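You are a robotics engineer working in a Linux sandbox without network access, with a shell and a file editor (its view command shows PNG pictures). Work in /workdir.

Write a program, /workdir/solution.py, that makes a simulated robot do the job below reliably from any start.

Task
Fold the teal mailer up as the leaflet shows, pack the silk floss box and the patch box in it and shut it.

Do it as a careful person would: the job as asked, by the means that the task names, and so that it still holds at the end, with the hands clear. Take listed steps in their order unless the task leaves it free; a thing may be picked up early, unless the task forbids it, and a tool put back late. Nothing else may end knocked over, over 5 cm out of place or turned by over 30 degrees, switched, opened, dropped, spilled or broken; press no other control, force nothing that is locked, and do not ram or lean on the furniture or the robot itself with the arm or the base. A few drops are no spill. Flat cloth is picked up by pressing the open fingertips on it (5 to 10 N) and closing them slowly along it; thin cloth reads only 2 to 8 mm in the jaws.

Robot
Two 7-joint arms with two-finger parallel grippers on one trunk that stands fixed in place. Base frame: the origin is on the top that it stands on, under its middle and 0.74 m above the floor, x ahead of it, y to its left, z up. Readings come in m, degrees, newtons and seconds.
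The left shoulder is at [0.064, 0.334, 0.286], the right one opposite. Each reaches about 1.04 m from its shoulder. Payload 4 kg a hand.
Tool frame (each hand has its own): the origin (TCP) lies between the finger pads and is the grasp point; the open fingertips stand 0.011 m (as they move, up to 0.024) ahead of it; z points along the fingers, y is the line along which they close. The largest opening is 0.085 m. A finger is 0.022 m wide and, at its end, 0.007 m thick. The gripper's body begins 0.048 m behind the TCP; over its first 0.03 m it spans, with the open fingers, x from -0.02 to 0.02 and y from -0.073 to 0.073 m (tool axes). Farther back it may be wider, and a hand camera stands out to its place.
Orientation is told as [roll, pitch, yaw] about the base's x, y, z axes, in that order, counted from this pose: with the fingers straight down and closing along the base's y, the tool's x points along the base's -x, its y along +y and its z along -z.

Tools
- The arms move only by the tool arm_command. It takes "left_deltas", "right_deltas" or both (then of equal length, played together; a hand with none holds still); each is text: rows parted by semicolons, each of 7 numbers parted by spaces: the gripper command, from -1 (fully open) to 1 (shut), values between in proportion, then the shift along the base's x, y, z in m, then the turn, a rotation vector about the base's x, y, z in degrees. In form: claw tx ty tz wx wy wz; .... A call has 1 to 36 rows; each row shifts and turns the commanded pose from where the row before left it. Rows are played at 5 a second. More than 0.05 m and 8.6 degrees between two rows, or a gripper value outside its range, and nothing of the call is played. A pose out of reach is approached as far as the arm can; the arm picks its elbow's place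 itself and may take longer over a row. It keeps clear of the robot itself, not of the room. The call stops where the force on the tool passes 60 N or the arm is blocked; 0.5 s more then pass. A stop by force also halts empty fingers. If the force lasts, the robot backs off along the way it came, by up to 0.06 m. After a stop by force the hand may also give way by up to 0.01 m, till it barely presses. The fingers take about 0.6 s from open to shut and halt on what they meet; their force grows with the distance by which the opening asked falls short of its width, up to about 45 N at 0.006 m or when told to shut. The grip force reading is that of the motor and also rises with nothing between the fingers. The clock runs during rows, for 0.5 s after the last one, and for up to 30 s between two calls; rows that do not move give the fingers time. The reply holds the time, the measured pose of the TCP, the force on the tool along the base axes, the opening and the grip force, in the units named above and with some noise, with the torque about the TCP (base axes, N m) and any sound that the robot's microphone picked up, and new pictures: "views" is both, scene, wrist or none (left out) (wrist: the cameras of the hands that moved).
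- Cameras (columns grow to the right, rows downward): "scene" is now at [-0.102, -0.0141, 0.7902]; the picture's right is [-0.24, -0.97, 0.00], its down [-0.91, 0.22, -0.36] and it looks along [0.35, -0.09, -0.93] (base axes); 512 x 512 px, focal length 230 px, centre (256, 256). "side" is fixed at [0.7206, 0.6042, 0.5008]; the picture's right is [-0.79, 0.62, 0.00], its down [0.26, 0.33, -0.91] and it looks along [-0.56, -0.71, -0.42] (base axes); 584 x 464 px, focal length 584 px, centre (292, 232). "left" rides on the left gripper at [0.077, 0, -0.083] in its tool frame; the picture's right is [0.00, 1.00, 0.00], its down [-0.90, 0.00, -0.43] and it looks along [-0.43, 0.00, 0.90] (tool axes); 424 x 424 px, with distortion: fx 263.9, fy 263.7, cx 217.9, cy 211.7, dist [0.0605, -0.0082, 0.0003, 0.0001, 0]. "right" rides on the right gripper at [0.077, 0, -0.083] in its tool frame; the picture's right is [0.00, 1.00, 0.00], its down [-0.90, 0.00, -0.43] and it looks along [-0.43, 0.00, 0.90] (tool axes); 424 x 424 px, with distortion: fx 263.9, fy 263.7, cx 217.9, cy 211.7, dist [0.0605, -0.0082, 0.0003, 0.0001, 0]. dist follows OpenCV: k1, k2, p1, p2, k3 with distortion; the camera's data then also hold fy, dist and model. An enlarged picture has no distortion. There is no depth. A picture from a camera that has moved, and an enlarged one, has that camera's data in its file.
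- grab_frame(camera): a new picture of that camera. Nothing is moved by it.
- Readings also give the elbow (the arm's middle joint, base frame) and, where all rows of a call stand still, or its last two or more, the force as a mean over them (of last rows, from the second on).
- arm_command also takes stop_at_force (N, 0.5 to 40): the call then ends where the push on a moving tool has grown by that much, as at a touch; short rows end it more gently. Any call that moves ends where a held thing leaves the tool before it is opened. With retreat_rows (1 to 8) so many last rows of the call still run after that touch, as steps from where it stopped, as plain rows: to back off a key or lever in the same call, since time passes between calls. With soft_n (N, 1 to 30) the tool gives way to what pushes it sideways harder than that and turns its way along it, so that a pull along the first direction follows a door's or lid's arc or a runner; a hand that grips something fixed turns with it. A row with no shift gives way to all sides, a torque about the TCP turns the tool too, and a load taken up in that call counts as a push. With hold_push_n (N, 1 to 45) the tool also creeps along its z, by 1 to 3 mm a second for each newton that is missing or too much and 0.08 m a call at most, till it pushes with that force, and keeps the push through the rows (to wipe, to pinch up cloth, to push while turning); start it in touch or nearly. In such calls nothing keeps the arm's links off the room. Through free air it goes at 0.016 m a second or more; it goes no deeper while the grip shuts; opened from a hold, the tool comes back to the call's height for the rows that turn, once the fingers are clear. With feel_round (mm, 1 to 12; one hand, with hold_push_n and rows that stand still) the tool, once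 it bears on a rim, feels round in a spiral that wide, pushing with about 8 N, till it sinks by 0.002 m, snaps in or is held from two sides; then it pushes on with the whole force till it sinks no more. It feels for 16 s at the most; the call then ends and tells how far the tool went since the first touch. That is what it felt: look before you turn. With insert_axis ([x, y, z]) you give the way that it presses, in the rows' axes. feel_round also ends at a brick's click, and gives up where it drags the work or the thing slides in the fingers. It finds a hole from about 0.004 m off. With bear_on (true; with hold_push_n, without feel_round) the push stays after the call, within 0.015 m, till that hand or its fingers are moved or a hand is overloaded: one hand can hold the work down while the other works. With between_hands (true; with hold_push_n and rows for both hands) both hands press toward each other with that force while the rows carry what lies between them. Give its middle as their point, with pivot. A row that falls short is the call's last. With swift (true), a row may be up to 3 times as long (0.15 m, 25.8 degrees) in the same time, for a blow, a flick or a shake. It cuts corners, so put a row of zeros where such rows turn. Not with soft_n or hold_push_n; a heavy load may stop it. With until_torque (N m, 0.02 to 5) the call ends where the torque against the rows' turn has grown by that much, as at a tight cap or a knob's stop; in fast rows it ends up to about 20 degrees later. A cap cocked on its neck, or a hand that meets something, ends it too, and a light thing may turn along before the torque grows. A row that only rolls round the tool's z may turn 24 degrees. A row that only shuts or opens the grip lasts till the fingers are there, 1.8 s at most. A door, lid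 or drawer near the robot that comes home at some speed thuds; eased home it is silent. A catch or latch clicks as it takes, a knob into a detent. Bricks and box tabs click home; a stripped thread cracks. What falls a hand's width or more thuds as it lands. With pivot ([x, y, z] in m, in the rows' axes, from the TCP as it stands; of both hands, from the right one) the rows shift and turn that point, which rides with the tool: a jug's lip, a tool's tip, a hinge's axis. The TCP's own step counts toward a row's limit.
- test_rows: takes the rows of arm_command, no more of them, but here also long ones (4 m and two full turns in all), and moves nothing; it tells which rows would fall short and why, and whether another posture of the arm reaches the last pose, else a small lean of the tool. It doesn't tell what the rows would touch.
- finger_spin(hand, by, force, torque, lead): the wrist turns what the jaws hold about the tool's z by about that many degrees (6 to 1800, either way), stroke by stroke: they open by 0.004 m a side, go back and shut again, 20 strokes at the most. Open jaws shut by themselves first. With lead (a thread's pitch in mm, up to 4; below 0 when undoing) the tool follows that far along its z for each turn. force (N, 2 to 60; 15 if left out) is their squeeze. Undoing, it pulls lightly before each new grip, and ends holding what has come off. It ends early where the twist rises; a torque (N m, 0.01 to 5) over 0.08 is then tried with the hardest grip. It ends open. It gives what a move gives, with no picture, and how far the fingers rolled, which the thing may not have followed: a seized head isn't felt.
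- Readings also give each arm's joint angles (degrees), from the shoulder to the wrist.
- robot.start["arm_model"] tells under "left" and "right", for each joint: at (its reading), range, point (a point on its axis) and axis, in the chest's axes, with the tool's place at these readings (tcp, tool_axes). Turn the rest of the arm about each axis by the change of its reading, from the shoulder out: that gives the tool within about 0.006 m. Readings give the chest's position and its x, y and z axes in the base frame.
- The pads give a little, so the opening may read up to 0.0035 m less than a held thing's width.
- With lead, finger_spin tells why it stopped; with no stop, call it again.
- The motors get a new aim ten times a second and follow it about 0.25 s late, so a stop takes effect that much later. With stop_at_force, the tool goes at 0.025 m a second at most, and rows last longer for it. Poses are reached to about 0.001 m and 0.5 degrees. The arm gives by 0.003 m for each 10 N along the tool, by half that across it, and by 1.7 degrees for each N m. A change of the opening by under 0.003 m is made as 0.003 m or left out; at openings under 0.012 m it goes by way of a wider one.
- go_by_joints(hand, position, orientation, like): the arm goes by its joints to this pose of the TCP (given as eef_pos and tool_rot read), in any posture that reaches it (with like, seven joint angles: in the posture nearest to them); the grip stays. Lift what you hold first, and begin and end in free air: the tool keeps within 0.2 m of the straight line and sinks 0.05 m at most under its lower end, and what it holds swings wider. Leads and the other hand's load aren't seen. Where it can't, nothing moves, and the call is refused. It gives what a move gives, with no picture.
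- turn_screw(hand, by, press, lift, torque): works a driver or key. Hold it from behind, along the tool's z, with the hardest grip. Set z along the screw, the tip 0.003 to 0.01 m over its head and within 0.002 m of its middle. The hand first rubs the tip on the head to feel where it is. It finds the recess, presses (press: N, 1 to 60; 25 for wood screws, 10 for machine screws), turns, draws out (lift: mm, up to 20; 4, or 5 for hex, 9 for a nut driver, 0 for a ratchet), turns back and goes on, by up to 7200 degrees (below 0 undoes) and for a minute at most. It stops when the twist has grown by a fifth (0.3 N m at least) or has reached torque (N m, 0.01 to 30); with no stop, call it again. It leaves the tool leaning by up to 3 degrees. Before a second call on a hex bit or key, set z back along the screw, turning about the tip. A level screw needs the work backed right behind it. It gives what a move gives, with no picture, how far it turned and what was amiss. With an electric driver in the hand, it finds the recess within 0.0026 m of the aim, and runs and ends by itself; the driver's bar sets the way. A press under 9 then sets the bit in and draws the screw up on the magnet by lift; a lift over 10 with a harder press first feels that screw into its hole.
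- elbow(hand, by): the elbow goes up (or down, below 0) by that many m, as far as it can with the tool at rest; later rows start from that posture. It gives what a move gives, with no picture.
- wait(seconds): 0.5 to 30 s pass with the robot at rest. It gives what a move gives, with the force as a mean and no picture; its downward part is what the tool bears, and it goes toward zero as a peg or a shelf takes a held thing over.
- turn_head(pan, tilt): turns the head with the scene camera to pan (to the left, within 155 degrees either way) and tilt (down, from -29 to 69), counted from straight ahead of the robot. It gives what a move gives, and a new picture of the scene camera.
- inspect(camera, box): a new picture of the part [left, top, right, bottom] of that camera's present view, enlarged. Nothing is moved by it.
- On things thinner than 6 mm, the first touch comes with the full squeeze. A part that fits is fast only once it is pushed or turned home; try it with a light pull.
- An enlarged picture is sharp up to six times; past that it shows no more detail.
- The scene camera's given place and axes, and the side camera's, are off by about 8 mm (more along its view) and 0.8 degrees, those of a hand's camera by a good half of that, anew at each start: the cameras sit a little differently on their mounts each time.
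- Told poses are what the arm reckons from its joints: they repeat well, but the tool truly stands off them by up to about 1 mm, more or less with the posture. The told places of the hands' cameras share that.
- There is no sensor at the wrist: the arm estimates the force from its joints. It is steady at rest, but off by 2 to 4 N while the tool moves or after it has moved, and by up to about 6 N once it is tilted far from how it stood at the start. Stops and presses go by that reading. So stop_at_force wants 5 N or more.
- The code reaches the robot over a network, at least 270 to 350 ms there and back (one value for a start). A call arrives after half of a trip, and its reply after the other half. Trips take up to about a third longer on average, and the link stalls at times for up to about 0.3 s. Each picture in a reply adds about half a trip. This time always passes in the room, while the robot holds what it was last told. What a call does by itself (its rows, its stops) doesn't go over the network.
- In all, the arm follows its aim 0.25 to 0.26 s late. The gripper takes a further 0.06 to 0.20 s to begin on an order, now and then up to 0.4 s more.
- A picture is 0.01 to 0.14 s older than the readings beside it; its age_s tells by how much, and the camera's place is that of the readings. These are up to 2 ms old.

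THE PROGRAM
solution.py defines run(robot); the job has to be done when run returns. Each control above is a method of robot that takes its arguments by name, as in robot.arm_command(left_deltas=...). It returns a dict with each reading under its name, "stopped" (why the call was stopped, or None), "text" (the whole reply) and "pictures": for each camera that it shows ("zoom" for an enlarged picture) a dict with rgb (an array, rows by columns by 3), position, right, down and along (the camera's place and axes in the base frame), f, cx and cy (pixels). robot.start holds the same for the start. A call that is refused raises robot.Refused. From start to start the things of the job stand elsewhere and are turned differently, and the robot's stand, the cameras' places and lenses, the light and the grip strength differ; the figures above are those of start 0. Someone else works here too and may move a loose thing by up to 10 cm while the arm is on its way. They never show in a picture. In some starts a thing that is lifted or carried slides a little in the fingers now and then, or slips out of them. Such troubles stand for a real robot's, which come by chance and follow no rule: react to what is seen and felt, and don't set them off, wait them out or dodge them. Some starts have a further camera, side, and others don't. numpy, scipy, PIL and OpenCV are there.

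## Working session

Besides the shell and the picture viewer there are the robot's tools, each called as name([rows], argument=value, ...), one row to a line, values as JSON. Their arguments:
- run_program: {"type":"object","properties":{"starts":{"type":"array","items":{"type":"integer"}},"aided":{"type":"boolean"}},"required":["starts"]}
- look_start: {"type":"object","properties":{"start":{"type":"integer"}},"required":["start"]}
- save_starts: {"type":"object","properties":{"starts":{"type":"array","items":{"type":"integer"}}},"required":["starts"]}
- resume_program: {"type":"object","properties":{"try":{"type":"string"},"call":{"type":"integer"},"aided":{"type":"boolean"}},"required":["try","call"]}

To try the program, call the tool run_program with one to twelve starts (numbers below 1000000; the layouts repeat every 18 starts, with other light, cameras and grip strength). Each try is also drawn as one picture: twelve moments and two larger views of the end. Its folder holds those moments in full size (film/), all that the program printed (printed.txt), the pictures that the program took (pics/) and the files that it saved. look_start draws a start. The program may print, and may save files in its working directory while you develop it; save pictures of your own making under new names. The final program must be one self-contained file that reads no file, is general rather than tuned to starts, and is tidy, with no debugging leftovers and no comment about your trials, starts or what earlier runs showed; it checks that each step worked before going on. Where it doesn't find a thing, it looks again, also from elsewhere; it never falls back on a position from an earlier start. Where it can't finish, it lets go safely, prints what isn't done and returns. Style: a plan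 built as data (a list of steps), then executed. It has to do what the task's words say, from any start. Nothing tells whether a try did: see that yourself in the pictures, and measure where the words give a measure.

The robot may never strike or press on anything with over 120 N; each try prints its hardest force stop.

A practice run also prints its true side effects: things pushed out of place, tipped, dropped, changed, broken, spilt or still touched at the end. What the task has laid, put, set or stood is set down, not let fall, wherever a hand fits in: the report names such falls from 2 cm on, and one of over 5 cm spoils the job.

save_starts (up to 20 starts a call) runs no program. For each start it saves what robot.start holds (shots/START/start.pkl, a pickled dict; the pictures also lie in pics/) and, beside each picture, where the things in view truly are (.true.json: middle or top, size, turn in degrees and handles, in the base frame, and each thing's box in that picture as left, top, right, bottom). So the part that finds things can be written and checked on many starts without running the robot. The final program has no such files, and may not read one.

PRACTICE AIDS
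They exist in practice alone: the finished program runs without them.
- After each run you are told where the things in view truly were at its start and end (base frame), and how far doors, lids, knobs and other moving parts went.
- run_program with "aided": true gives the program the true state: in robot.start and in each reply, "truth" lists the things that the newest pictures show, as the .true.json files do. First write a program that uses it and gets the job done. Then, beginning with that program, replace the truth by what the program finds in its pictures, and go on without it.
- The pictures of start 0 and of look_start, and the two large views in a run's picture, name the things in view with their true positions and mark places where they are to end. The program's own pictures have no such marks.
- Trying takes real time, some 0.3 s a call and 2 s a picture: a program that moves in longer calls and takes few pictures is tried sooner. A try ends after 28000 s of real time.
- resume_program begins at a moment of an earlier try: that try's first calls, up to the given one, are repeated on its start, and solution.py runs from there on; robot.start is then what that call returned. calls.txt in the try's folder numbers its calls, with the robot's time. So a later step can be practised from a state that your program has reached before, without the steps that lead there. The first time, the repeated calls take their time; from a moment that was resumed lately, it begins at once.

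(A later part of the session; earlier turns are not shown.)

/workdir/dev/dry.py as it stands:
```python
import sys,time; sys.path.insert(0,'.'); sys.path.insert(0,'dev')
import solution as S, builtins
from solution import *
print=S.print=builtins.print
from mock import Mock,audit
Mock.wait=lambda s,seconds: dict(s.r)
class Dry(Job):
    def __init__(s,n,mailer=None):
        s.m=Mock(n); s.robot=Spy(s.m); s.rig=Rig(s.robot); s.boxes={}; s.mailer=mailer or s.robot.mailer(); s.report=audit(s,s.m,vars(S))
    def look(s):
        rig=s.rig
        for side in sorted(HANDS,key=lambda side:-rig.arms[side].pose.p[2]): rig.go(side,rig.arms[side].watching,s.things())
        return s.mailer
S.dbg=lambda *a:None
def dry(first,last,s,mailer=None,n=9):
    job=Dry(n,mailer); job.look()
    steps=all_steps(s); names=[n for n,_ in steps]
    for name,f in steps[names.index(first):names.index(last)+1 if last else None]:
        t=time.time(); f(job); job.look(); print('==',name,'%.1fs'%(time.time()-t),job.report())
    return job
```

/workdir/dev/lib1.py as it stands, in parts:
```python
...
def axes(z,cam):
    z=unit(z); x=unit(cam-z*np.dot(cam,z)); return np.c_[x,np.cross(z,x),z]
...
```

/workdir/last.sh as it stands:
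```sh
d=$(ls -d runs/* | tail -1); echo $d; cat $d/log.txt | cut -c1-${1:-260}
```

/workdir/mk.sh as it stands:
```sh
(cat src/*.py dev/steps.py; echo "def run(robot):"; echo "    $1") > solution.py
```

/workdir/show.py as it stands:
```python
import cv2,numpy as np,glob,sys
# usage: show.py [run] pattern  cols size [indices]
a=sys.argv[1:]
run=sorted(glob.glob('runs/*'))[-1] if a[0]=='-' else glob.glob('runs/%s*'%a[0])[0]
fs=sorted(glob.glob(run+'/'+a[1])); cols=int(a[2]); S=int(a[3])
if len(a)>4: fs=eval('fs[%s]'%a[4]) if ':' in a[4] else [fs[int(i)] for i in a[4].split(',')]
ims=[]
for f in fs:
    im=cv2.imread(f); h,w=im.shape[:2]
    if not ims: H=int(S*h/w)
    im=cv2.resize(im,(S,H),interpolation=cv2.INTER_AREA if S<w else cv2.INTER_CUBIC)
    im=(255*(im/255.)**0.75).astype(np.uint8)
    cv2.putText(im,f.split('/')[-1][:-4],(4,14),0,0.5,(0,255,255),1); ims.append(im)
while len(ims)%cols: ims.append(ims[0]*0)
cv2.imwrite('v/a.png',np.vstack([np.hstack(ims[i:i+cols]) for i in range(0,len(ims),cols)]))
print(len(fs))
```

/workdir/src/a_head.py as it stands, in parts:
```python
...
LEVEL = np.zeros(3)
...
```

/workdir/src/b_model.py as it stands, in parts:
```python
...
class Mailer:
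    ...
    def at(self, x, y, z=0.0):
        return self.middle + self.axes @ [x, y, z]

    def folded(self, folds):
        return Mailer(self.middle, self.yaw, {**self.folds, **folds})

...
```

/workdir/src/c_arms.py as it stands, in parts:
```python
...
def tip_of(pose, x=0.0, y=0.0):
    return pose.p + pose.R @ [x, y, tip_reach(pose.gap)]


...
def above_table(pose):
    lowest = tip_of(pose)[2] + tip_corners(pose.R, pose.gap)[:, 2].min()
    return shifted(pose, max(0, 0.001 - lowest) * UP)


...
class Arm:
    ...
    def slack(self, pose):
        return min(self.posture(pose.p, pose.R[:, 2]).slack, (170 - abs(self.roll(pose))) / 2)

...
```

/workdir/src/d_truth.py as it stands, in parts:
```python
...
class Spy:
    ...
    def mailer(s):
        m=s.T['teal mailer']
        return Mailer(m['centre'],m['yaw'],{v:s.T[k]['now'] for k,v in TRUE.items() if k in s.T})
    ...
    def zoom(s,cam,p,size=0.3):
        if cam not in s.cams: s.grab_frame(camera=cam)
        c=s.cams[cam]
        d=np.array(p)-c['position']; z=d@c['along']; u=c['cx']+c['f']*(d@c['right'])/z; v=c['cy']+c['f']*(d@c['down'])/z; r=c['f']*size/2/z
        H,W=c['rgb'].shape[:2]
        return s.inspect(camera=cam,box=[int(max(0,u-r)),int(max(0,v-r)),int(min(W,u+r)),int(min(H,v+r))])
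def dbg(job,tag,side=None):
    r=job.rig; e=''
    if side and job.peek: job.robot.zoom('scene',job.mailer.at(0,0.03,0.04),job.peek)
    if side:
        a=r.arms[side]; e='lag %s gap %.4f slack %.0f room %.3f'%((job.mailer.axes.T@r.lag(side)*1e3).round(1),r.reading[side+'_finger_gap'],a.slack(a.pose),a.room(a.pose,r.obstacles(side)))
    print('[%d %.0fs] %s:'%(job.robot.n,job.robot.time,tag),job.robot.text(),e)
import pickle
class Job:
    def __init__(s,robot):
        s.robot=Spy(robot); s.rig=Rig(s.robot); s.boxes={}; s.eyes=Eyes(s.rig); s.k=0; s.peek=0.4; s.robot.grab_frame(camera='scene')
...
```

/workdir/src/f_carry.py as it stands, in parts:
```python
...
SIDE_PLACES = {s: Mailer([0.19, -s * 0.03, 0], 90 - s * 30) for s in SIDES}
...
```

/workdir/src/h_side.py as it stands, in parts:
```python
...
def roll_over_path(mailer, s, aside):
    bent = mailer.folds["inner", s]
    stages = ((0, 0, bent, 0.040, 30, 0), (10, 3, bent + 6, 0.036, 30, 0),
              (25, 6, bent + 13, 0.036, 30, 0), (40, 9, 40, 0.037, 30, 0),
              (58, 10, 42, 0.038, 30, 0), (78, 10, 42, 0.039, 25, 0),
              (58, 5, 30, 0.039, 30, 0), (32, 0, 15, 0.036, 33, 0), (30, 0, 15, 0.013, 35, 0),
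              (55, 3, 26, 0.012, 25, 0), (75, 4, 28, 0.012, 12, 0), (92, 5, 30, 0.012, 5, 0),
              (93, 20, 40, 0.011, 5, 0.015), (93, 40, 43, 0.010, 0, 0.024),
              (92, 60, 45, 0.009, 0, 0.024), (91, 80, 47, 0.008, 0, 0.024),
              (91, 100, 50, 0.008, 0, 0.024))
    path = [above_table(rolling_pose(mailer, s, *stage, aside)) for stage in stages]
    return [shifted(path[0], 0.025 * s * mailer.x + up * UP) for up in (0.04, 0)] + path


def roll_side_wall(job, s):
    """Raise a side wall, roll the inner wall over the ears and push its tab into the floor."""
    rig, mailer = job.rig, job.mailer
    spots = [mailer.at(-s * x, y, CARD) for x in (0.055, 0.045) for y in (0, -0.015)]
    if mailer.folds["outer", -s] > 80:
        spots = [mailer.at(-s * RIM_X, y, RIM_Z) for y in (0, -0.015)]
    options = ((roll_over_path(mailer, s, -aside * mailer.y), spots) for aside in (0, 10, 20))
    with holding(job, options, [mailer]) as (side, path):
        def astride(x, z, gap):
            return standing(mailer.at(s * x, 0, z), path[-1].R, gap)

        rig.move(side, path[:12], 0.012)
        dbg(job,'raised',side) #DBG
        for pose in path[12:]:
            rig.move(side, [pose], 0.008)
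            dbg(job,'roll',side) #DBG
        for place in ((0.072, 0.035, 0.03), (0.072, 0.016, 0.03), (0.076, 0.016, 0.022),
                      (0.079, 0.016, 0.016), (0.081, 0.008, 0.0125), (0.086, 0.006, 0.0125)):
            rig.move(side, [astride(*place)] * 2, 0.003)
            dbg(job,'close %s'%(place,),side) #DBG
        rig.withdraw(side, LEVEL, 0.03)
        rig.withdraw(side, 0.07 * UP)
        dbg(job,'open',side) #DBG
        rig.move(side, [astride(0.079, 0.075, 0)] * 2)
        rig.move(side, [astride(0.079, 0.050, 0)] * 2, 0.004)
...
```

```bash
cd /workdir; for r in 043 044 045; do echo == $r; cat runs/$r*/log.txt | cut -c1-230 | sed 's/front=[0-9.]* back=[0-9.]*?* //; s/fe+=[-0-9.?]* //; s/slack.*//' | head -20; done | cut -c1-180; tail -12 runs/045*/solution.py; python3 show.py 065 'pics/*zoom.png' 4 400 | tail -1; grep -n "" runs/065*/calls.txt | sed -n '250,256p'
```

```text
== 043
[1 319s] start: fe-=89 be-=90 o-=90 t-=68 i-=112 | [0.196, 0.032, 0.002] 120  
[-0.0797 -0.      0.0227]
[2 321s] x 0.080 z 0.022 g 0.000 F [-0.  2. -0.] grip 13: fe-=90 be-=90 o-=90 t-=64 i-=116 | [0.196, 0.032, 0.002] 120  lag [ 0.2 -0.   0.9] gap 0.0092 
[3 322s] x 0.080 z 0.018 g 0.000 F [-1.  3. 11.] grip 12: fe-=90 be-=90 o-=90 t-=63 i-=116 | [0.196, 0.032, 0.002] 120  lag [ 0.2 -0.   4.9] gap 0.0092 
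[4 324s] x 0.080 z 0.014 g 0.000 F [-1.  3. 15.] grip 40: fe-=90 be-=90 o-=90 t-=63 i-=117 | [0.196, 0.032, 0.002] 120  lag [ 0.1 -0.5  6.6] gap 0.0092 
[5 326s] x 0.080 z 0.010 g 0.000 F [-2.  6. 27.] grip 40: fe-=90 be-=90 o-=90 t-=63 i-=117 | [0.196, 0.032, 0.001] 120  lag [ 0.1 -0.6 10.6] gap 0.0092 
[6 327s] x 0.080 z 0.006 g 0.000 F [-3.  7. 39.] grip 40: fe-=90 be-=90 o-=90 t-=63 i-=116 | [0.196, 0.032, 0.001] 120  lag [ 0.2 -0.7 14.5] gap 0.0092 
[7 329s] x 0.080 z 0.002 g 0.000 F [-4.  5. 44.] grip 40: fe-=90 be-=90 o-=90 t-=64 i-=116 | [0.196, 0.032, 0.001] 120  lag [ 0.2 -0.8 17.3] gap 0.0092 
[]
[8 330s] open: fe-=89 be-=89 o-=89 t-=58 i-=106 | [0.196, 0.032, 0.002] 120  lag [ 0.5 -0.2  1.6] gap 0.0300 
[10 332s] end: fe-=87 be-=85 o-=51 t-=40 i-=69 | [0.196, 0.032, 0.002] 120  
== 044
[1 282s] start: tuck=28 fe-=87 be-=85 | [0.196, 0.033, 0.002] 120  
hold left [ 0.055  -0.015   0.0051] [-0.17  0.   -0.98] [ 0.9  0.5 -0.2] work [-0.2139 -0.      0.0433] [-0.25  0.43 -0.87]
   ! 6 ['stops so far: 1, the hardest at 64 N', 'stopped in row 11 (right hand): the force on the tool passed its limit at 64 N (the readings are from after the stop); the commande
== 045
[1 282s] start: tuck=28 fe-=87 be-=85 | [0.196, 0.033, 0.002] 120  
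hold left [ 0.055  -0.015   0.0051] [-0.17  0.   -0.98] [ 0.9  0.5 -0.2] work [-0.2212 -0.      0.0433] [-0.25  0.43 -0.87]
[6 298s] roll: tuck=28? fe-=87 be-=86 o-=81 t-=8 i-=36 | [0.196, 0.033, 0.002] 120  lag [-0.1 -0.8  0.5] gap 0.0000 
[7 303s] back: tuck=28? fe-=87 be-=85 o-=77 t-=3 i-=26 | [0.196, 0.033, 0.002] 120  lag [-0.4 -0.7  1.2] gap 0.0000 
[8 305s] roll: tuck=28? fe-=90 be-=90 o-=90 t-=7 i-=32 | [0.196, 0.033, 0.002] 120  lag [-0.6  0.2  0.3] gap 0.0000 
[9 307s] roll: tuck=28? fe-=107 be-=100 o-=93 t-=12 i-=40 | [0.196, 0.033, 0.002] 120  lag [-1.2 -0.3  1. ] gap 0.0149 
[10 308s] roll: tuck=28? fe-=111 be-=102 o-=93 t-=21 i-=50 | [0.196, 0.033, 0.002] 120  lag [-0.6 -0.6  2.7] gap 0.0243 
[11 309s] roll: tuck=28? fe-=100 be-=96 o-=92 t-=40 i-=54 | [0.196, 0.032, 0.002] 120  lag [-0.1 -0.6  2.4] gap 0.0240 
[12 310s] roll: tuck=28? fe-=93 be-=94 o-=91 t-=60 i-=51 | [0.196, 0.032, 0.002] 120  lag [ 0.2 -0.7  2.2] gap 0.0240 
[13 311s] roll: tuck=28? fe-=90 be-=92 o-=90 t-=69 i-=60 | [0.196, 0.032, 0.002] 120  lag [ 0.9 -0.9  3.1] gap 0.0243 
[-0.082  -0.0009  0.0549]
[15 315s] x 0.072 z 0.035 g 0.030 F [ 2. -1.  3.] grip 1: tuck=28? fe-=89 be-=89 o-=88 t-=75 i-=66 | [0.196, 0.032, 0.002] 120  lag [-0.6 -0.6  0.6] gap 0.0305 
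[16 318s] x 0.072 z 0.020 g 0.030 F [0. 1. 1.] grip 1: tuck=28? fe-=89 be-=89 o-=88 t-=73 i-=80 | [0.196, 0.032, 0.002] 120  lag [ 0.2 -0.1  0.6] gap 0.0305 
[17 320s] x 0.076 z 0.018 g 0.022 F [ 1. -0.  2.] grip 0: tuck=28? fe-=89 be-=89 o-=89 t-=72 i-=94 | [0.196, 0.032, 0.002] 120  lag [ 0.  -0.6  0.7] gap 0.0200 
[18 321s] x 0.079 z 0.019 g 0.016 F [ 1.  0. -1.] grip 1: tuck=28? fe-=89 be-=89 o-=89 t-=70 i-=102 | [0.196, 0.032, 0.002] 120  lag [0.6 0.4 0.1] gap 0.0165 
[19 323s] x 0.082 z 0.020 g 0.013 F [ 3.  0. -2.] grip 2: tuck=28? fe-=89 be-=89 o-=90 t-=68 i-=108 | [0.196, 0.032, 0.002] 120  lag [ 1.   0.2 -0.3] gap 0.0127 
[]
[21 325s] open: tuck=28? fe-=89 be-=89 o-=89 t-=64 i-=100 | [0.196, 0.032, 0.002] 120  lag [-0.3 -0.7  0.4] gap 0.0300 
[23 326s] end: tuck=28? fe-=87 be-=85 o-=51 t-=42 i-=59 | [0.196, 0.032, 0.002] 120  
    rig.move(side,path[1:8],0.012); dbg(job,'roll',side)
    rig.move(side,path[8:13],0.012); dbg(job,'back',side)
    for k in range(13,n):
        rig.move(side,path[k:k+1],0.008);  dbg(job,'roll',side)
    job.robot.zoom('side',m.at(s*0.1,0,0.05),0.3)
    R=path[-1].R
    def go(x,z,g,n=2,tag=''):
        rig.move(side,[tip_at(m.at(s*x,0,z),R,g)]*n,0.002); dbg(job,'x %.3f z %.3f g %.3f F %s grip %.0f'%(x,z,g,(m.axes.T@rig.reading[side+'_contact_force']).round(),rig.reading[side+'_grip_force']),side)
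    print(m.axes.T@(tip_of(rig.measured(side))-m.middle))
    go(0.072,0.035,0.03); go(0.072,0.02,0.03); go(0.076,0.018,0.022); go(0.079,0.019,0.016); go(0.0815,0.020,0.0125,3); print([l for l in rig.heard.split('\n') if 'click' in l])
    job.robot.zoom('side',m.at(s*0.1,0,0.05),0.3)
    rig.withdraw(side,0*UP,0.03); dbg(job,'open',side); rig.withdraw(side,0.07*UP); job.robot.zoom('side',m.at(s*0.1,0,0.05),0.3); dbg(job,'end')
78
250:250 532.0 s inspect
251:251 532.5 s inspect
252:252 536.4 s arm_command
253:253 537.5 s arm_command
254:254 539.1 s arm_command
255:255 542.7 s arm_command
256:256 550.8 s arm_command
```

```bash
cd /workdir; python3 - <<'E'
s=open('src/h_side.py').read()
a=s.index("              (58, 5, 30, 0.039, 30, 0)"); b=s.index("    path = [above_table(rolling_pose")
s=s[:a]+"""              (58, 5, 30, 0.039, 30, 0), (32, 0, 15, 0.036, 33, 0), (30, 0, 15, 0.013, 35, 0),
              (30, 0, 15, 0.011, 35, 0.032), (55, 3, 26, 0.010, 25, 0.032),
              (75, 4, 28, 0.008, 12, 0.032), (91, 5, 30, 0.007, 5, 0.032),
              (92, 25, 35, 0.010, 5, 0.032), (92, 50, 38, 0.014, 0, 0.032),
              (92, 75, 42, 0.018, 0, 0.032), (91, 95, 46, 0.022, 0, 0.032),
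              (91, 95, 60, 0.025, 0, 0.032))
"""+s[b:]
s=s.replace("path[:12]","path[:14]").replace("path[12:]","path[14:]")
s=s.replace("((0.072, 0.035, 0.03), (0.072, 0.016, 0.03), (0.076","((0.072, 0.016, 0.03), (0.076")
open('src/h_side.py','w').write(s)
E
cat > dev/w.py <<'E'
from dry import *
m=SIDE_PLACES[1].folded({('inner',1):26})
for p in roll_over_path(m,1,LEVEL): print((m.axes.T@(tip_of(p)-m.middle)).round(4),p.gap)
E
sh mk.sh "go(robot,'roll2','roll2',s=-1,folds={'back':87,'tuck':25,'front':90,('inner',1):26,**{(n,s):86 for n in('front ear','back ear') for s in SIDES}})"; python3 dev/w.py | tail -11
```

```text
[0.1719 0.     0.0527] 0
[0.1752 0.     0.0154] 0
[0.1869 0.     0.0129] 0.032
[0.1446 0.     0.0552] 0.032
[0.1183 0.     0.0679] 0.032
[ 0.0984 -0.      0.071 ] 0.032
[0.0888 0.     0.0696] 0.032
[0.0803 0.     0.064 ] 0.032
[ 0.076  -0.      0.0534] 0.032
[0.0777 0.     0.0423] 0.032
[ 0.0804 -0.      0.0362] 0.032
```

resume_program(try="065_start9", call=251, aided=true)

```text
start 9: the program ran to its end; ended at 604 s after 52 calls; force stops 0; side effects: none; picture: runs/066_start9/film.png
truly, at the start (base frame, m): teal mailer middle [0.107, 0.148, 0.002], turned -175.0 degrees; silk floss box middle [0.166, -0.272, 0.008], turned -117.0 degrees; teal mailer inside top [0.107, 0.144, 0.003], turned -175.0 degrees; patch box middle [0.184, 0.39, 0.008], turned -107.0 degrees; teal mailer left inner wall middle [0.281, 0.162, 0.002], turned to -0.0 degrees (shut 90.0, open 0.0); teal mailer left wall top middle [0.25, 0.159, 0.002], turned to -0.0 degrees (shut 90.0, open 0.0); teal mailer left back ear middle [0.213, 0.082, 0.002], turned to 0.0 degrees (shut 90.0, open 0.0); teal mailer left outer wall middle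 [0.219, 0.157, 0.002], turned to -0.0 degrees (shut 90.0, open 0.0); teal mailer left lid wing middle [0.211, 0.006, 0.002], turned to 0.0 degrees (shut 90.0, open 0.0); teal mailer left front ear middle [0.201, 0.23, 0.002], turned to -0.0 degrees (shut 90.0, open 0.0); teal mailer back wall middle [0.113, 0.072, 0.002], turned to -0.0 degrees (shut 90.0, open 0.0)
truly, at the end (base frame, m): teal mailer middle [0.186, -0.033, 0.002], turned 60.0 degrees; silk floss box middle [0.16, -0.281, 0.008], turned -110.0 degrees; teal mailer inside top [0.183, -0.031, 0.003], turned 60.0 degrees; patch box middle [0.184, 0.39, 0.008], turned -107.0 degrees; teal mailer right lid wing middle [0.184, 0.075, 0.104], turned to 0.4 degrees (shut 90.0, open 0.0); teal mailer tuck flap middle [0.142, -0.008, 0.173], turned to 22.0 degrees (shut 90.0, open 0.0); teal mailer right inner wall middle [0.246, 0.072, 0.066], turned to 77.3 degrees (shut 90.0, open 0.0); teal mailer left lid wing middle [0.092, -0.086, 0.104], turned to 1.1 degrees (shut 90.0, open 0.0); teal mailer right wall top middle [0.251, 0.081, 0.039], turned to 1.2 degrees (shut 90.0, open 0.0); teal mailer lid middle [0.138, -0.006, 0.104], turned to 1.1 degrees (shut 90.0, open 0.0); teal mailer left front ear middle [0.168, -0.119, 0.029], turned to 81.4 degrees (shut 90.0, open 0.0); teal mailer front wall middle [0.227, -0.057, 0.03], turned to 90.0 degrees (shut 90.0, open 0.0); teal mailer right back ear middle [0.201, 0.052, 0.03], turned to 85.4 degrees (shut 90.0, open 0.0); teal mailer right outer wall middle [0.239, 0.059, 0.019], turned to 38.0 degrees (shut 90.0, open 0.0); teal mailer right front ear middle [0.249, 0.023, 0.029], turned to 89.9 degrees (shut 90.0, open 0.0); teal mailer left back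 ear middle [0.12, -0.089, 0.03], turned to 85.3 degrees (shut 90.0, open 0.0)
truly, parts that move: teal mailer left inner wall turns from 90 (shut) to 0 (open) degrees: -0 at the start, -0 to -0 on the way, -0 at the end; teal mailer left wall top turns from 90 (shut) to 0 (open) degrees: -0 at the start, -0 to 1.3 on the way, 0.9 at the end; teal mailer left back ear turns from 90 (shut) to 0 (open) degrees: 0 at the start, -11 to 161.4 on the way, 85.3 at the end; teal mailer left outer wall turns from 90 (shut) to 0 (open) degrees: -0 at the start, -0 to 0.3 on the way, 0.2 at the end; teal mailer left lid wing turns from 90 (shut) to 0 (open) degrees: 0 at the start, 0 to 1.3 on the way, 1.1 at the end; teal mailer left front ear turns from 90 (shut) to 0 (open) degrees: -0 at the start, -43 to 162.5 on the way, 81.4 at the end; teal mailer back wall turns from 90 (shut) to 0 (open) degrees: -0 at the start, -0 to 92.9 on the way, 85.1 at the end; teal mailer tuck flap turns from 90 (shut) to 0 (open) degrees: 25.4 at the start, 22 to 25.4 on the way, 22 at the end
```

```bash
cd /workdir; cat > lg.sh <<'E'
sh last.sh 400 | sed 's/tuck=[0-9]*?* //; s/ *slack.*//; s/?//g' | cut -c1-${1:-220}
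E
sh lg.sh
```

```text
runs/066_start9
== roll2 7
hold right [-0.0465  0.0099  0.0081] [-0.41  0.14 -0.9 ] [ 0.8 -0.5 -0.4] work [ 0.2195 -0.      0.0433] [-0.25 -0.43 -0.87]
[14 558s] raised: front=90 back=87 fe+=91 be+=90 o+=90 t+=6 i+=34 fe-=82 be-=85 | [0.188, -0.032, 0.002] 60  lag [-0.1 -0.4  0.4] gap 0.0321
[16 560s] roll: front=90 back=87 fe+=91 be+=90 o+=90 t+=10 i+=40 fe-=81 be-=85 | [0.188, -0.032, 0.002] 60  lag [0.9 0.4 0.4] gap 0.0324
[18 562s] roll: front=90 back=87 fe+=91 be+=90 o+=90 t+=14 i+=51 fe-=81 be-=85 | [0.188, -0.032, 0.002] 60  lag [1.1 0.4 2.4] gap 0.0332
[20 564s] roll: front=90 back=85 fe+=91 be+=89 o+=87 t+=14 i+=68 fe-=81 be-=85 | [0.187, -0.032, 0.002] 60  lag [ 2.6 -0.6  5. ] gap 0.0343
[22 566s] roll: front=90 back=85 lid=2 fe+=91 be+=88 o+=82 t+=8 i+=96 fe-=81 be-=85 | [0.187, -0.032, 0.002] 60  lag [ 2.2 -0.4  4.5] gap 0.0359
[24 568s] roll: front=90 back=85 lid=2 fe+=91 be+=88 o+=80 t+=8 i+=104 fe-=81 be-=85 | [0.187, -0.032, 0.002] 60  lag [ 0.8 -0.9  5.2] gap 0.0367
[26 571s] close (0.072, 0.016, 0.03): front=90 back=85 lid=2 fe+=91 be+=89 o+=87 i+=134 fe-=81 be-=85 | [0.187, -0.032, 0.002] 60  lag [ 4.5 -1.1  8.2] gap 0.0365
[28 573s] close (0.076, 0.016, 0.022): front=90 back=85 lid=2 fe+=91 be+=89 o+=86 t+=-4 i+=134 fe-=81 be-=85 | [0.187, -0.032, 0.002] 60  lag [ 1.8 -0.8  5.9] gap 0.0359
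[30 575s] close (0.079, 0.016, 0.016): front=90 back=85 lid=2 fe+=91 be+=89 o+=86 t+=-3 i+=132 fe-=81 be-=85 | [0.187, -0.032, 0.002] 60  lag [-0.7 -0.8  5.7] gap 0.0359
[32 577s] close (0.081, 0.008, 0.0125): front=90 back=85 lid=2 fe+=91 be+=89 o+=85 i+=130 fe-=81 be-=85 | [0.187, -0.032, 0.001] 60  lag [-2.2 -0.9 13.2] gap 0.0365
[34 579s] close (0.086, 0.006, 0.0125): front=90 back=85 lid=2 fe+=90 be+=88 o+=85 t+=4 i+=125 fe-=81 be-=85 | [0.187, -0.032, 0.001] 60  lag [-6.7 -1.2 15. ] gap 0.0367
   ! 36 ['stopped in row 3 (left hand): the held thing left the tool; the commanded pose is now the measured one']
   holder [3.7, 0.6, 4.2] [0.0011 0.0002 0.0082]
   holder [5.3, -2.7, 25.6] [0.001  0.0002 0.0076]
[39 586s] open: front=90 back=86 fe+=90 be+=85 o+=50 i+=77 fe-=81 be-=85 | [0.187, -0.033, 0.002] 60  lag [ 0.7  0.3 -0.5] gap 0.0300
   ! 41 ['stopped in row 6 (left hand): the held thing left the tool; the commanded pose is now the measured one']
   holder [3.8, 0.1, 4.2] [0.0013 0.0002 0.0081]
   holder [5.7, -2.2, 25.2] [0.0012 0.0002 0.0076]
[44 592s] pressed: front=90 back=85 fe+=90 be+=85 o+=25 t+=5 i+=122 fe-=81 be-=85 | [0.186, -0.033, 0.002] 60  lag [ 0.3 -0.6  1.5] gap 0.0000
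[46 594s] worked: front=90 back=85 fe+=90 be+=85 o+=38 i+=77 fe-=81 be-=85 | [0.186, -0.033, 0.002] 60  lag [ 0.7 -0.   0.2] gap 0.0000
[52 602s] done: front=90 back=85 fe+=90 be+=85 o+=38 i+=77 fe-=81 be-=85 | [0.186, -0.033, 0.002] 60  
```

```bash
cd /workdir; python3 show.py - 'pics/*zoom.png' 4 400 -16:-4
```

```text
12
```

View /workdir/v/a.png

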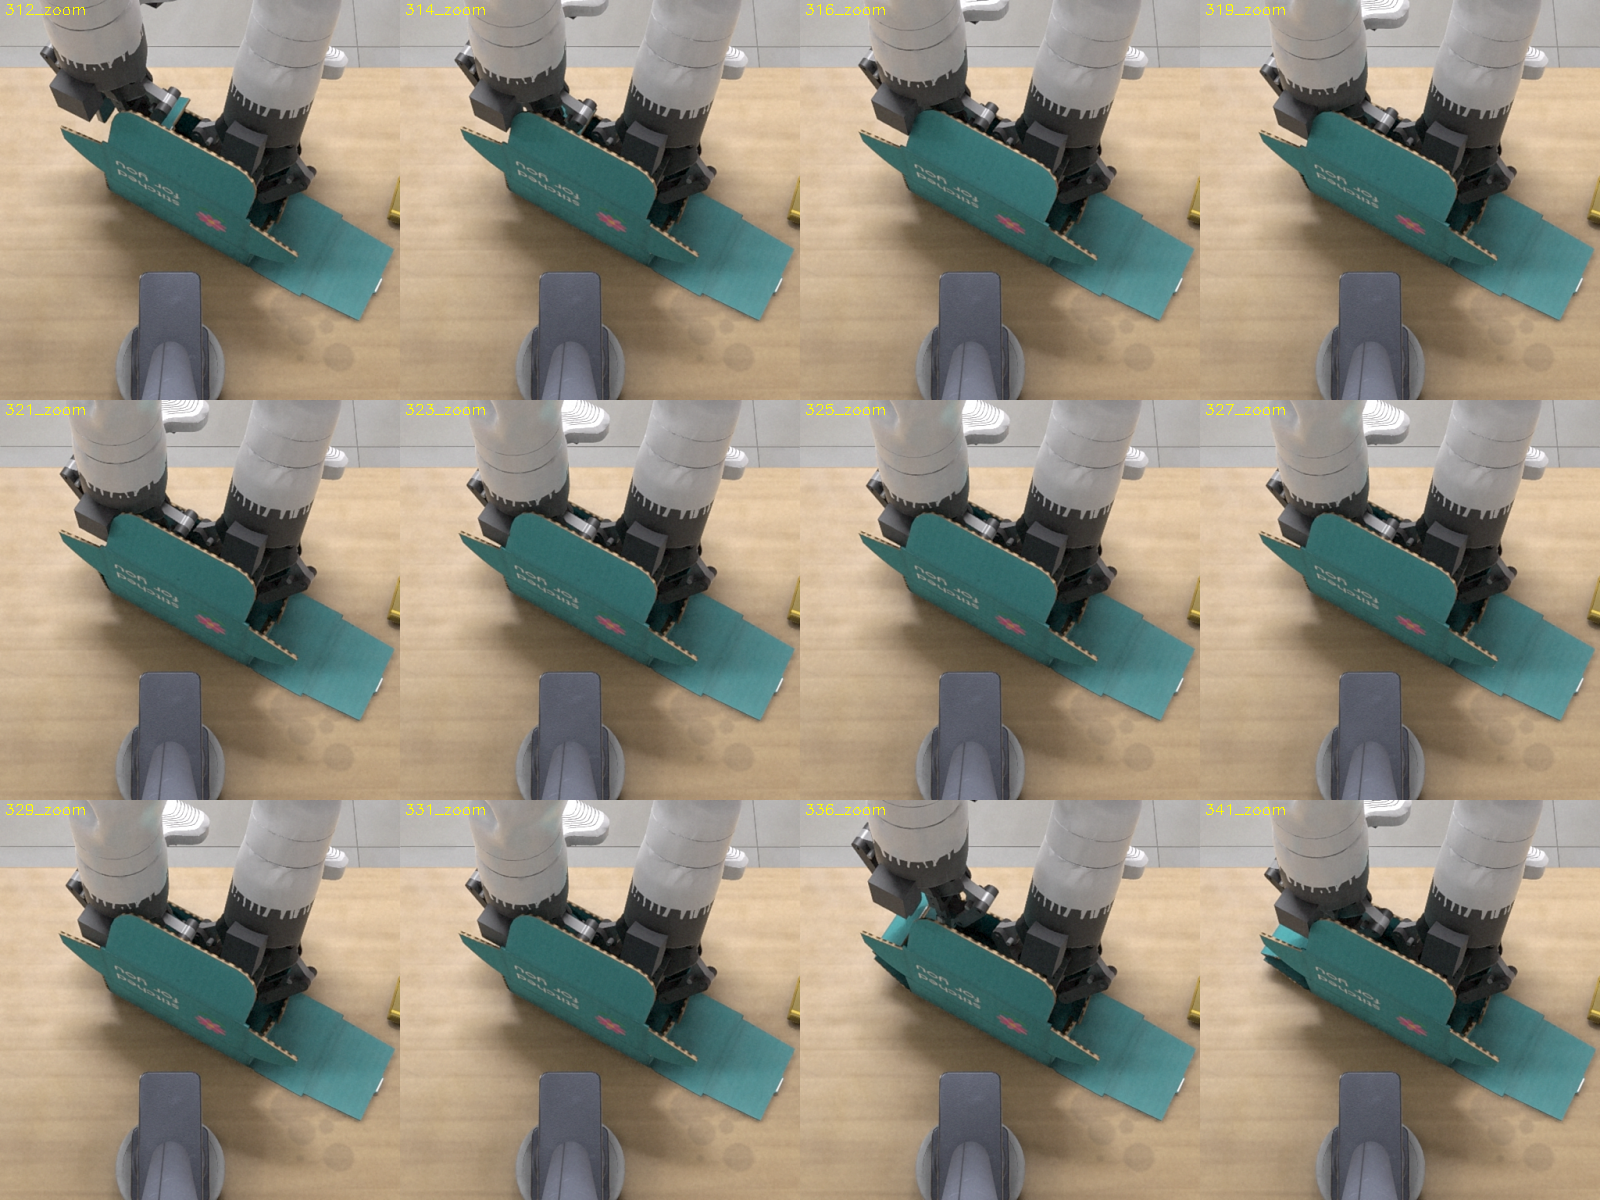

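```bash
cd /workdir; python3 - <<'E'
s=open('src/h_side.py').read()
s=s.replace("for aside in (0, 10, 20))","for aside in (16, 22, 12))")
open('src/h_side.py','w').write(s)
s=open('src/d_truth.py').read()
s=s.replace("job.robot.zoom('scene',job.mailer.at(0,0.03,0.04),job.peek)","job.robot.zoom(PEEK[0],job.mailer.at(*PEEK[1]),PEEK[2])").replace("import pickle\n","import pickle\nPEEK=['scene',(0,0.03,0.04),0.4]\n")
open('src/d_truth.py','w').write(s)
E
sh mk.sh "PEEK[:]='side',(0.07,0,0.05),0.2; go(robot,'roll2','roll2',s=-1,folds={'back':87,'tuck':25,'front':90,('inner',1):26,**{(n,s):86 for n in('front ear','back ear') for s in SIDES}})"; cat shots/9/pics/000_side.json | head -c 400
```

```text
{"position": [0.9581, 1.0824, 0.3641], "right": [-0.7917, 0.611, 0.0], "down": [0.1072, 0.1388, -0.9845], "along": [-0.6015, -0.7794, -0.1754], "f": 637.4, "cx": 292.0, "cy": 232.0, "age_s": 0.13}
```

resume_program(try="065_start9", call=251, aided=true)

```text
start 9: the program ran to its end; ended at 606 s after 53 calls; force stops 0; side effects: none; picture: runs/067_start9/film.png
truly, at the start (base frame, m): teal mailer middle [0.107, 0.148, 0.002], turned -175.0 degrees; silk floss box middle [0.166, -0.272, 0.008], turned -117.0 degrees; teal mailer inside top [0.107, 0.144, 0.003], turned -175.0 degrees; patch box middle [0.184, 0.39, 0.008], turned -107.0 degrees; teal mailer left inner wall middle [0.281, 0.162, 0.002], turned to -0.0 degrees (shut 90.0, open 0.0); teal mailer left wall top middle [0.25, 0.159, 0.002], turned to -0.0 degrees (shut 90.0, open 0.0); teal mailer left back ear middle [0.213, 0.082, 0.002], turned to 0.0 degrees (shut 90.0, open 0.0); teal mailer left outer wall middle [0.219, 0.157, 0.002], turned to -0.0 degrees (shut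 90.0, open 0.0); teal mailer left lid wing middle [0.211, 0.006, 0.002], turned to 0.0 degrees (shut 90.0, open 0.0); teal mailer left front ear middle [0.201, 0.23, 0.002], turned to -0.0 degrees (shut 90.0, open 0.0); teal mailer back wall middle [0.113, 0.072, 0.002], turned to -0.0 degrees (shut 90.0, open 0.0)
truly, at the end (base frame, m): teal mailer middle [0.189, -0.033, 0.002], turned 60.0 degrees; silk floss box middle [0.16, -0.281, 0.008], turned -110.0 degrees; teal mailer inside top [0.186, -0.031, 0.003], turned 60.0 degrees; patch box middle [0.184, 0.39, 0.008], turned -107.0 degrees; teal mailer right lid wing middle [0.19, 0.073, 0.104], turned to 0.4 degrees (shut 90.0, open 0.0); teal mailer tuck flap middle [0.15, -0.011, 0.173], turned to 24.7 degrees (shut 90.0, open 0.0); teal mailer right inner wall middle [0.245, 0.063, 0.069], turned to 81.4 degrees (shut 90.0, open 0.0); teal mailer left lid wing middle [0.097, -0.087, 0.104], turned to 1.1 degrees (shut 90.0, open 0.0); teal mailer right wall top middle [0.253, 0.075, 0.044], turned to 1.5 degrees (shut 90.0, open 0.0); teal mailer lid middle [0.144, -0.007, 0.104], turned to 1.2 degrees (shut 90.0, open 0.0); teal mailer left front ear middle [0.17, -0.123, 0.028], turned to 69.6 degrees (shut 90.0, open 0.0); teal mailer front wall middle [0.23, -0.057, 0.03], turned to 90.1 degrees (shut 90.0, open 0.0); teal mailer right back ear middle [0.205, 0.051, 0.03], turned to 85.4 degrees (shut 90.0, open 0.0); teal mailer right outer wall middle [0.241, 0.056, 0.022], turned to 45.1 degrees (shut 90.0, open 0.0); teal mailer right front ear middle [0.253, 0.022, 0.028], turned to 89.3 degrees (shut 90.0, open 0.0); teal mailer left back ear middle [0.123, -0.09, 0.03], turned to 85.3 degrees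 (shut 90.0, open 0.0)
truly, parts that move: teal mailer left inner wall turns from 90 (shut) to 0 (open) degrees: -0 at the start, -0 to -0 on the way, -0 at the end; teal mailer left wall top turns from 90 (shut) to 0 (open) degrees: -0 at the start, -0 to 1 on the way, 0.9 at the end; teal mailer left back ear turns from 90 (shut) to 0 (open) degrees: 0 at the start, 0 to 85.4 on the way, 85.3 at the end; teal mailer left outer wall turns from 90 (shut) to 0 (open) degrees: -0 at the start, -0 to 0.2 on the way, 0.1 at the end; teal mailer left lid wing turns from 90 (shut) to 0 (open) degrees: 0 at the start, 0 to 1.2 on the way, 1.1 at the end; teal mailer left front ear turns from 90 (shut) to 0 (open) degrees: -0 at the start, -0 to 81.5 on the way, 69.6 at the end; teal mailer back wall turns from 90 (shut) to 0 (open) degrees: -0 at the start, -0 to 87.4 on the way, 86.5 at the end; teal mailer right lid wing turns from 90 (shut) to 0 (open) degrees: 0.5 at the start, 0.4 to 0.5 on the way, 0.4 at the end
```

```bash
cd /workdir; sh lg.sh; python3 show.py - 'pics/*zoom.png' 4 400 -17:-5
```

```text
runs/067_start9
== roll2 7
hold right [-0.0439  0.0099  0.0081] [-0.35  0.27 -0.9 ] [ 0.8 -0.4 -0.4] work [ 0.2222 -0.      0.046 ] [-0.48 -0.28 -0.83]
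[15 560s] raised: front=90 back=86 fe+=91 be+=90 o+=90 t+=5 i+=32 fe-=70 be-=85 | [0.189, -0.032, 0.002] 60  lag [0.2 0.7 0.9] gap 0.0316
[17 562s] roll: front=90 back=86 fe+=91 be+=90 o+=90 t+=8 i+=38 fe-=70 be-=85 | [0.189, -0.032, 0.002] 60  lag [0.9 0.2 0.9] gap 0.0324
[19 564s] roll: front=90 back=86 fe+=91 be+=90 o+=90 t+=13 i+=50 fe-=70 be-=85 | [0.189, -0.032, 0.002] 60  lag [0.3 0.6 1.6] gap 0.0332
[21 566s] roll: front=90 back=86 fe+=91 be+=89 o+=89 t+=14 i+=66 fe-=70 be-=85 | [0.189, -0.032, 0.002] 60  lag [-1.3  1.2  3. ] gap 0.0348
[23 568s] roll: front=90 back=86 fe+=91 be+=89 o+=86 t+=7 i+=91 fe-=70 be-=85 | [0.189, -0.032, 0.002] 60  lag [-0.7  0.8  3.5] gap 0.0359
[25 569s] roll: front=90 back=86 fe+=91 be+=88 o+=84 t+=7 i+=100 fe-=70 be-=85 | [0.189, -0.032, 0.002] 60  lag [-0.6  0.6  4.1] gap 0.0373
[27 573s] close (0.072, 0.016, 0.03): front=90 back=86 fe+=91 be+=90 o+=90 t+=8 i+=121 fe-=70 be-=85 | [0.189, -0.032, 0.002] 60  lag [2.5 0.9 6.7] gap 0.0367
[29 575s] close (0.076, 0.016, 0.022): front=90 back=86 fe+=91 be+=89 o+=90 i+=139 fe-=70 be-=85 | [0.189, -0.032, 0.002] 60  lag [-0.2  0.9  5.6] gap 0.0356
[31 576s] close (0.079, 0.016, 0.016): front=90 back=86 fe+=89 be+=89 o+=89 t+=2 i+=139 fe-=70 be-=85 | [0.189, -0.032, 0.002] 60  lag [-2.8  0.8  5.3] gap 0.0356
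[33 579s] close (0.081, 0.008, 0.0125): front=90 back=86 fe+=89 be+=89 o+=89 t+=2 i+=139 fe-=70 be-=85 | [0.189, -0.032, 0.001] 60  lag [-4.6  0.5 13. ] gap 0.0356
[35 580s] close (0.086, 0.006, 0.0125): front=90 back=86 fe+=89 be+=89 o+=89 t+=5 i+=136 fe-=70 be-=85 | [0.189, -0.032, 0.001] 60  lag [-9.2  0.3 14.7] gap 0.0359
   ! 37 ['stopped in row 3 (left hand): the held thing left the tool; the commanded pose is now the measured one']
   holder [2.5, -0.8, 2.0] [-0.0012  0.0009  0.0084]
   holder [1.2, -0.4, 24.3] [-0.0012  0.0007  0.008 ]
[40 587s] open: front=90 back=86 fe+=89 be+=85 o+=51 i+=82 fe-=70 be-=85 | [0.189, -0.033, 0.002] 60  lag [0.2 0.2 0.2] gap 0.0297
[43 591s] pressed: front=90 back=87 fe+=89 be+=87 o+=37 t+=4 i+=120 fe-=70 be-=85 | [0.189, -0.033, 0.002] 60  lag [-0.5 -0.5  8.7] gap 0.0000
   ! 44 ['stopped in row 3 (left hand): the held thing left the tool; the commanded pose is now the measured one']
   holder [2.1, -0.7, 2.5] [-0.001   0.0003  0.0085]
   holder [1.0, -2.6, 28.5] [-0.001   0.0005  0.0079]
[47 596s] worked: front=90 back=87 fe+=89 be+=85 o+=37 i+=81 fe-=70 be-=85 | [0.189, -0.033, 0.002] 60  lag [-0.4  0.  -0.3] gap 0.0000
[53 604s] done: front=90 back=86 fe+=89 be+=85 o+=45 i+=81 fe-=70 be-=85 | [0.189, -0.033, 0.002] 60  
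12
```

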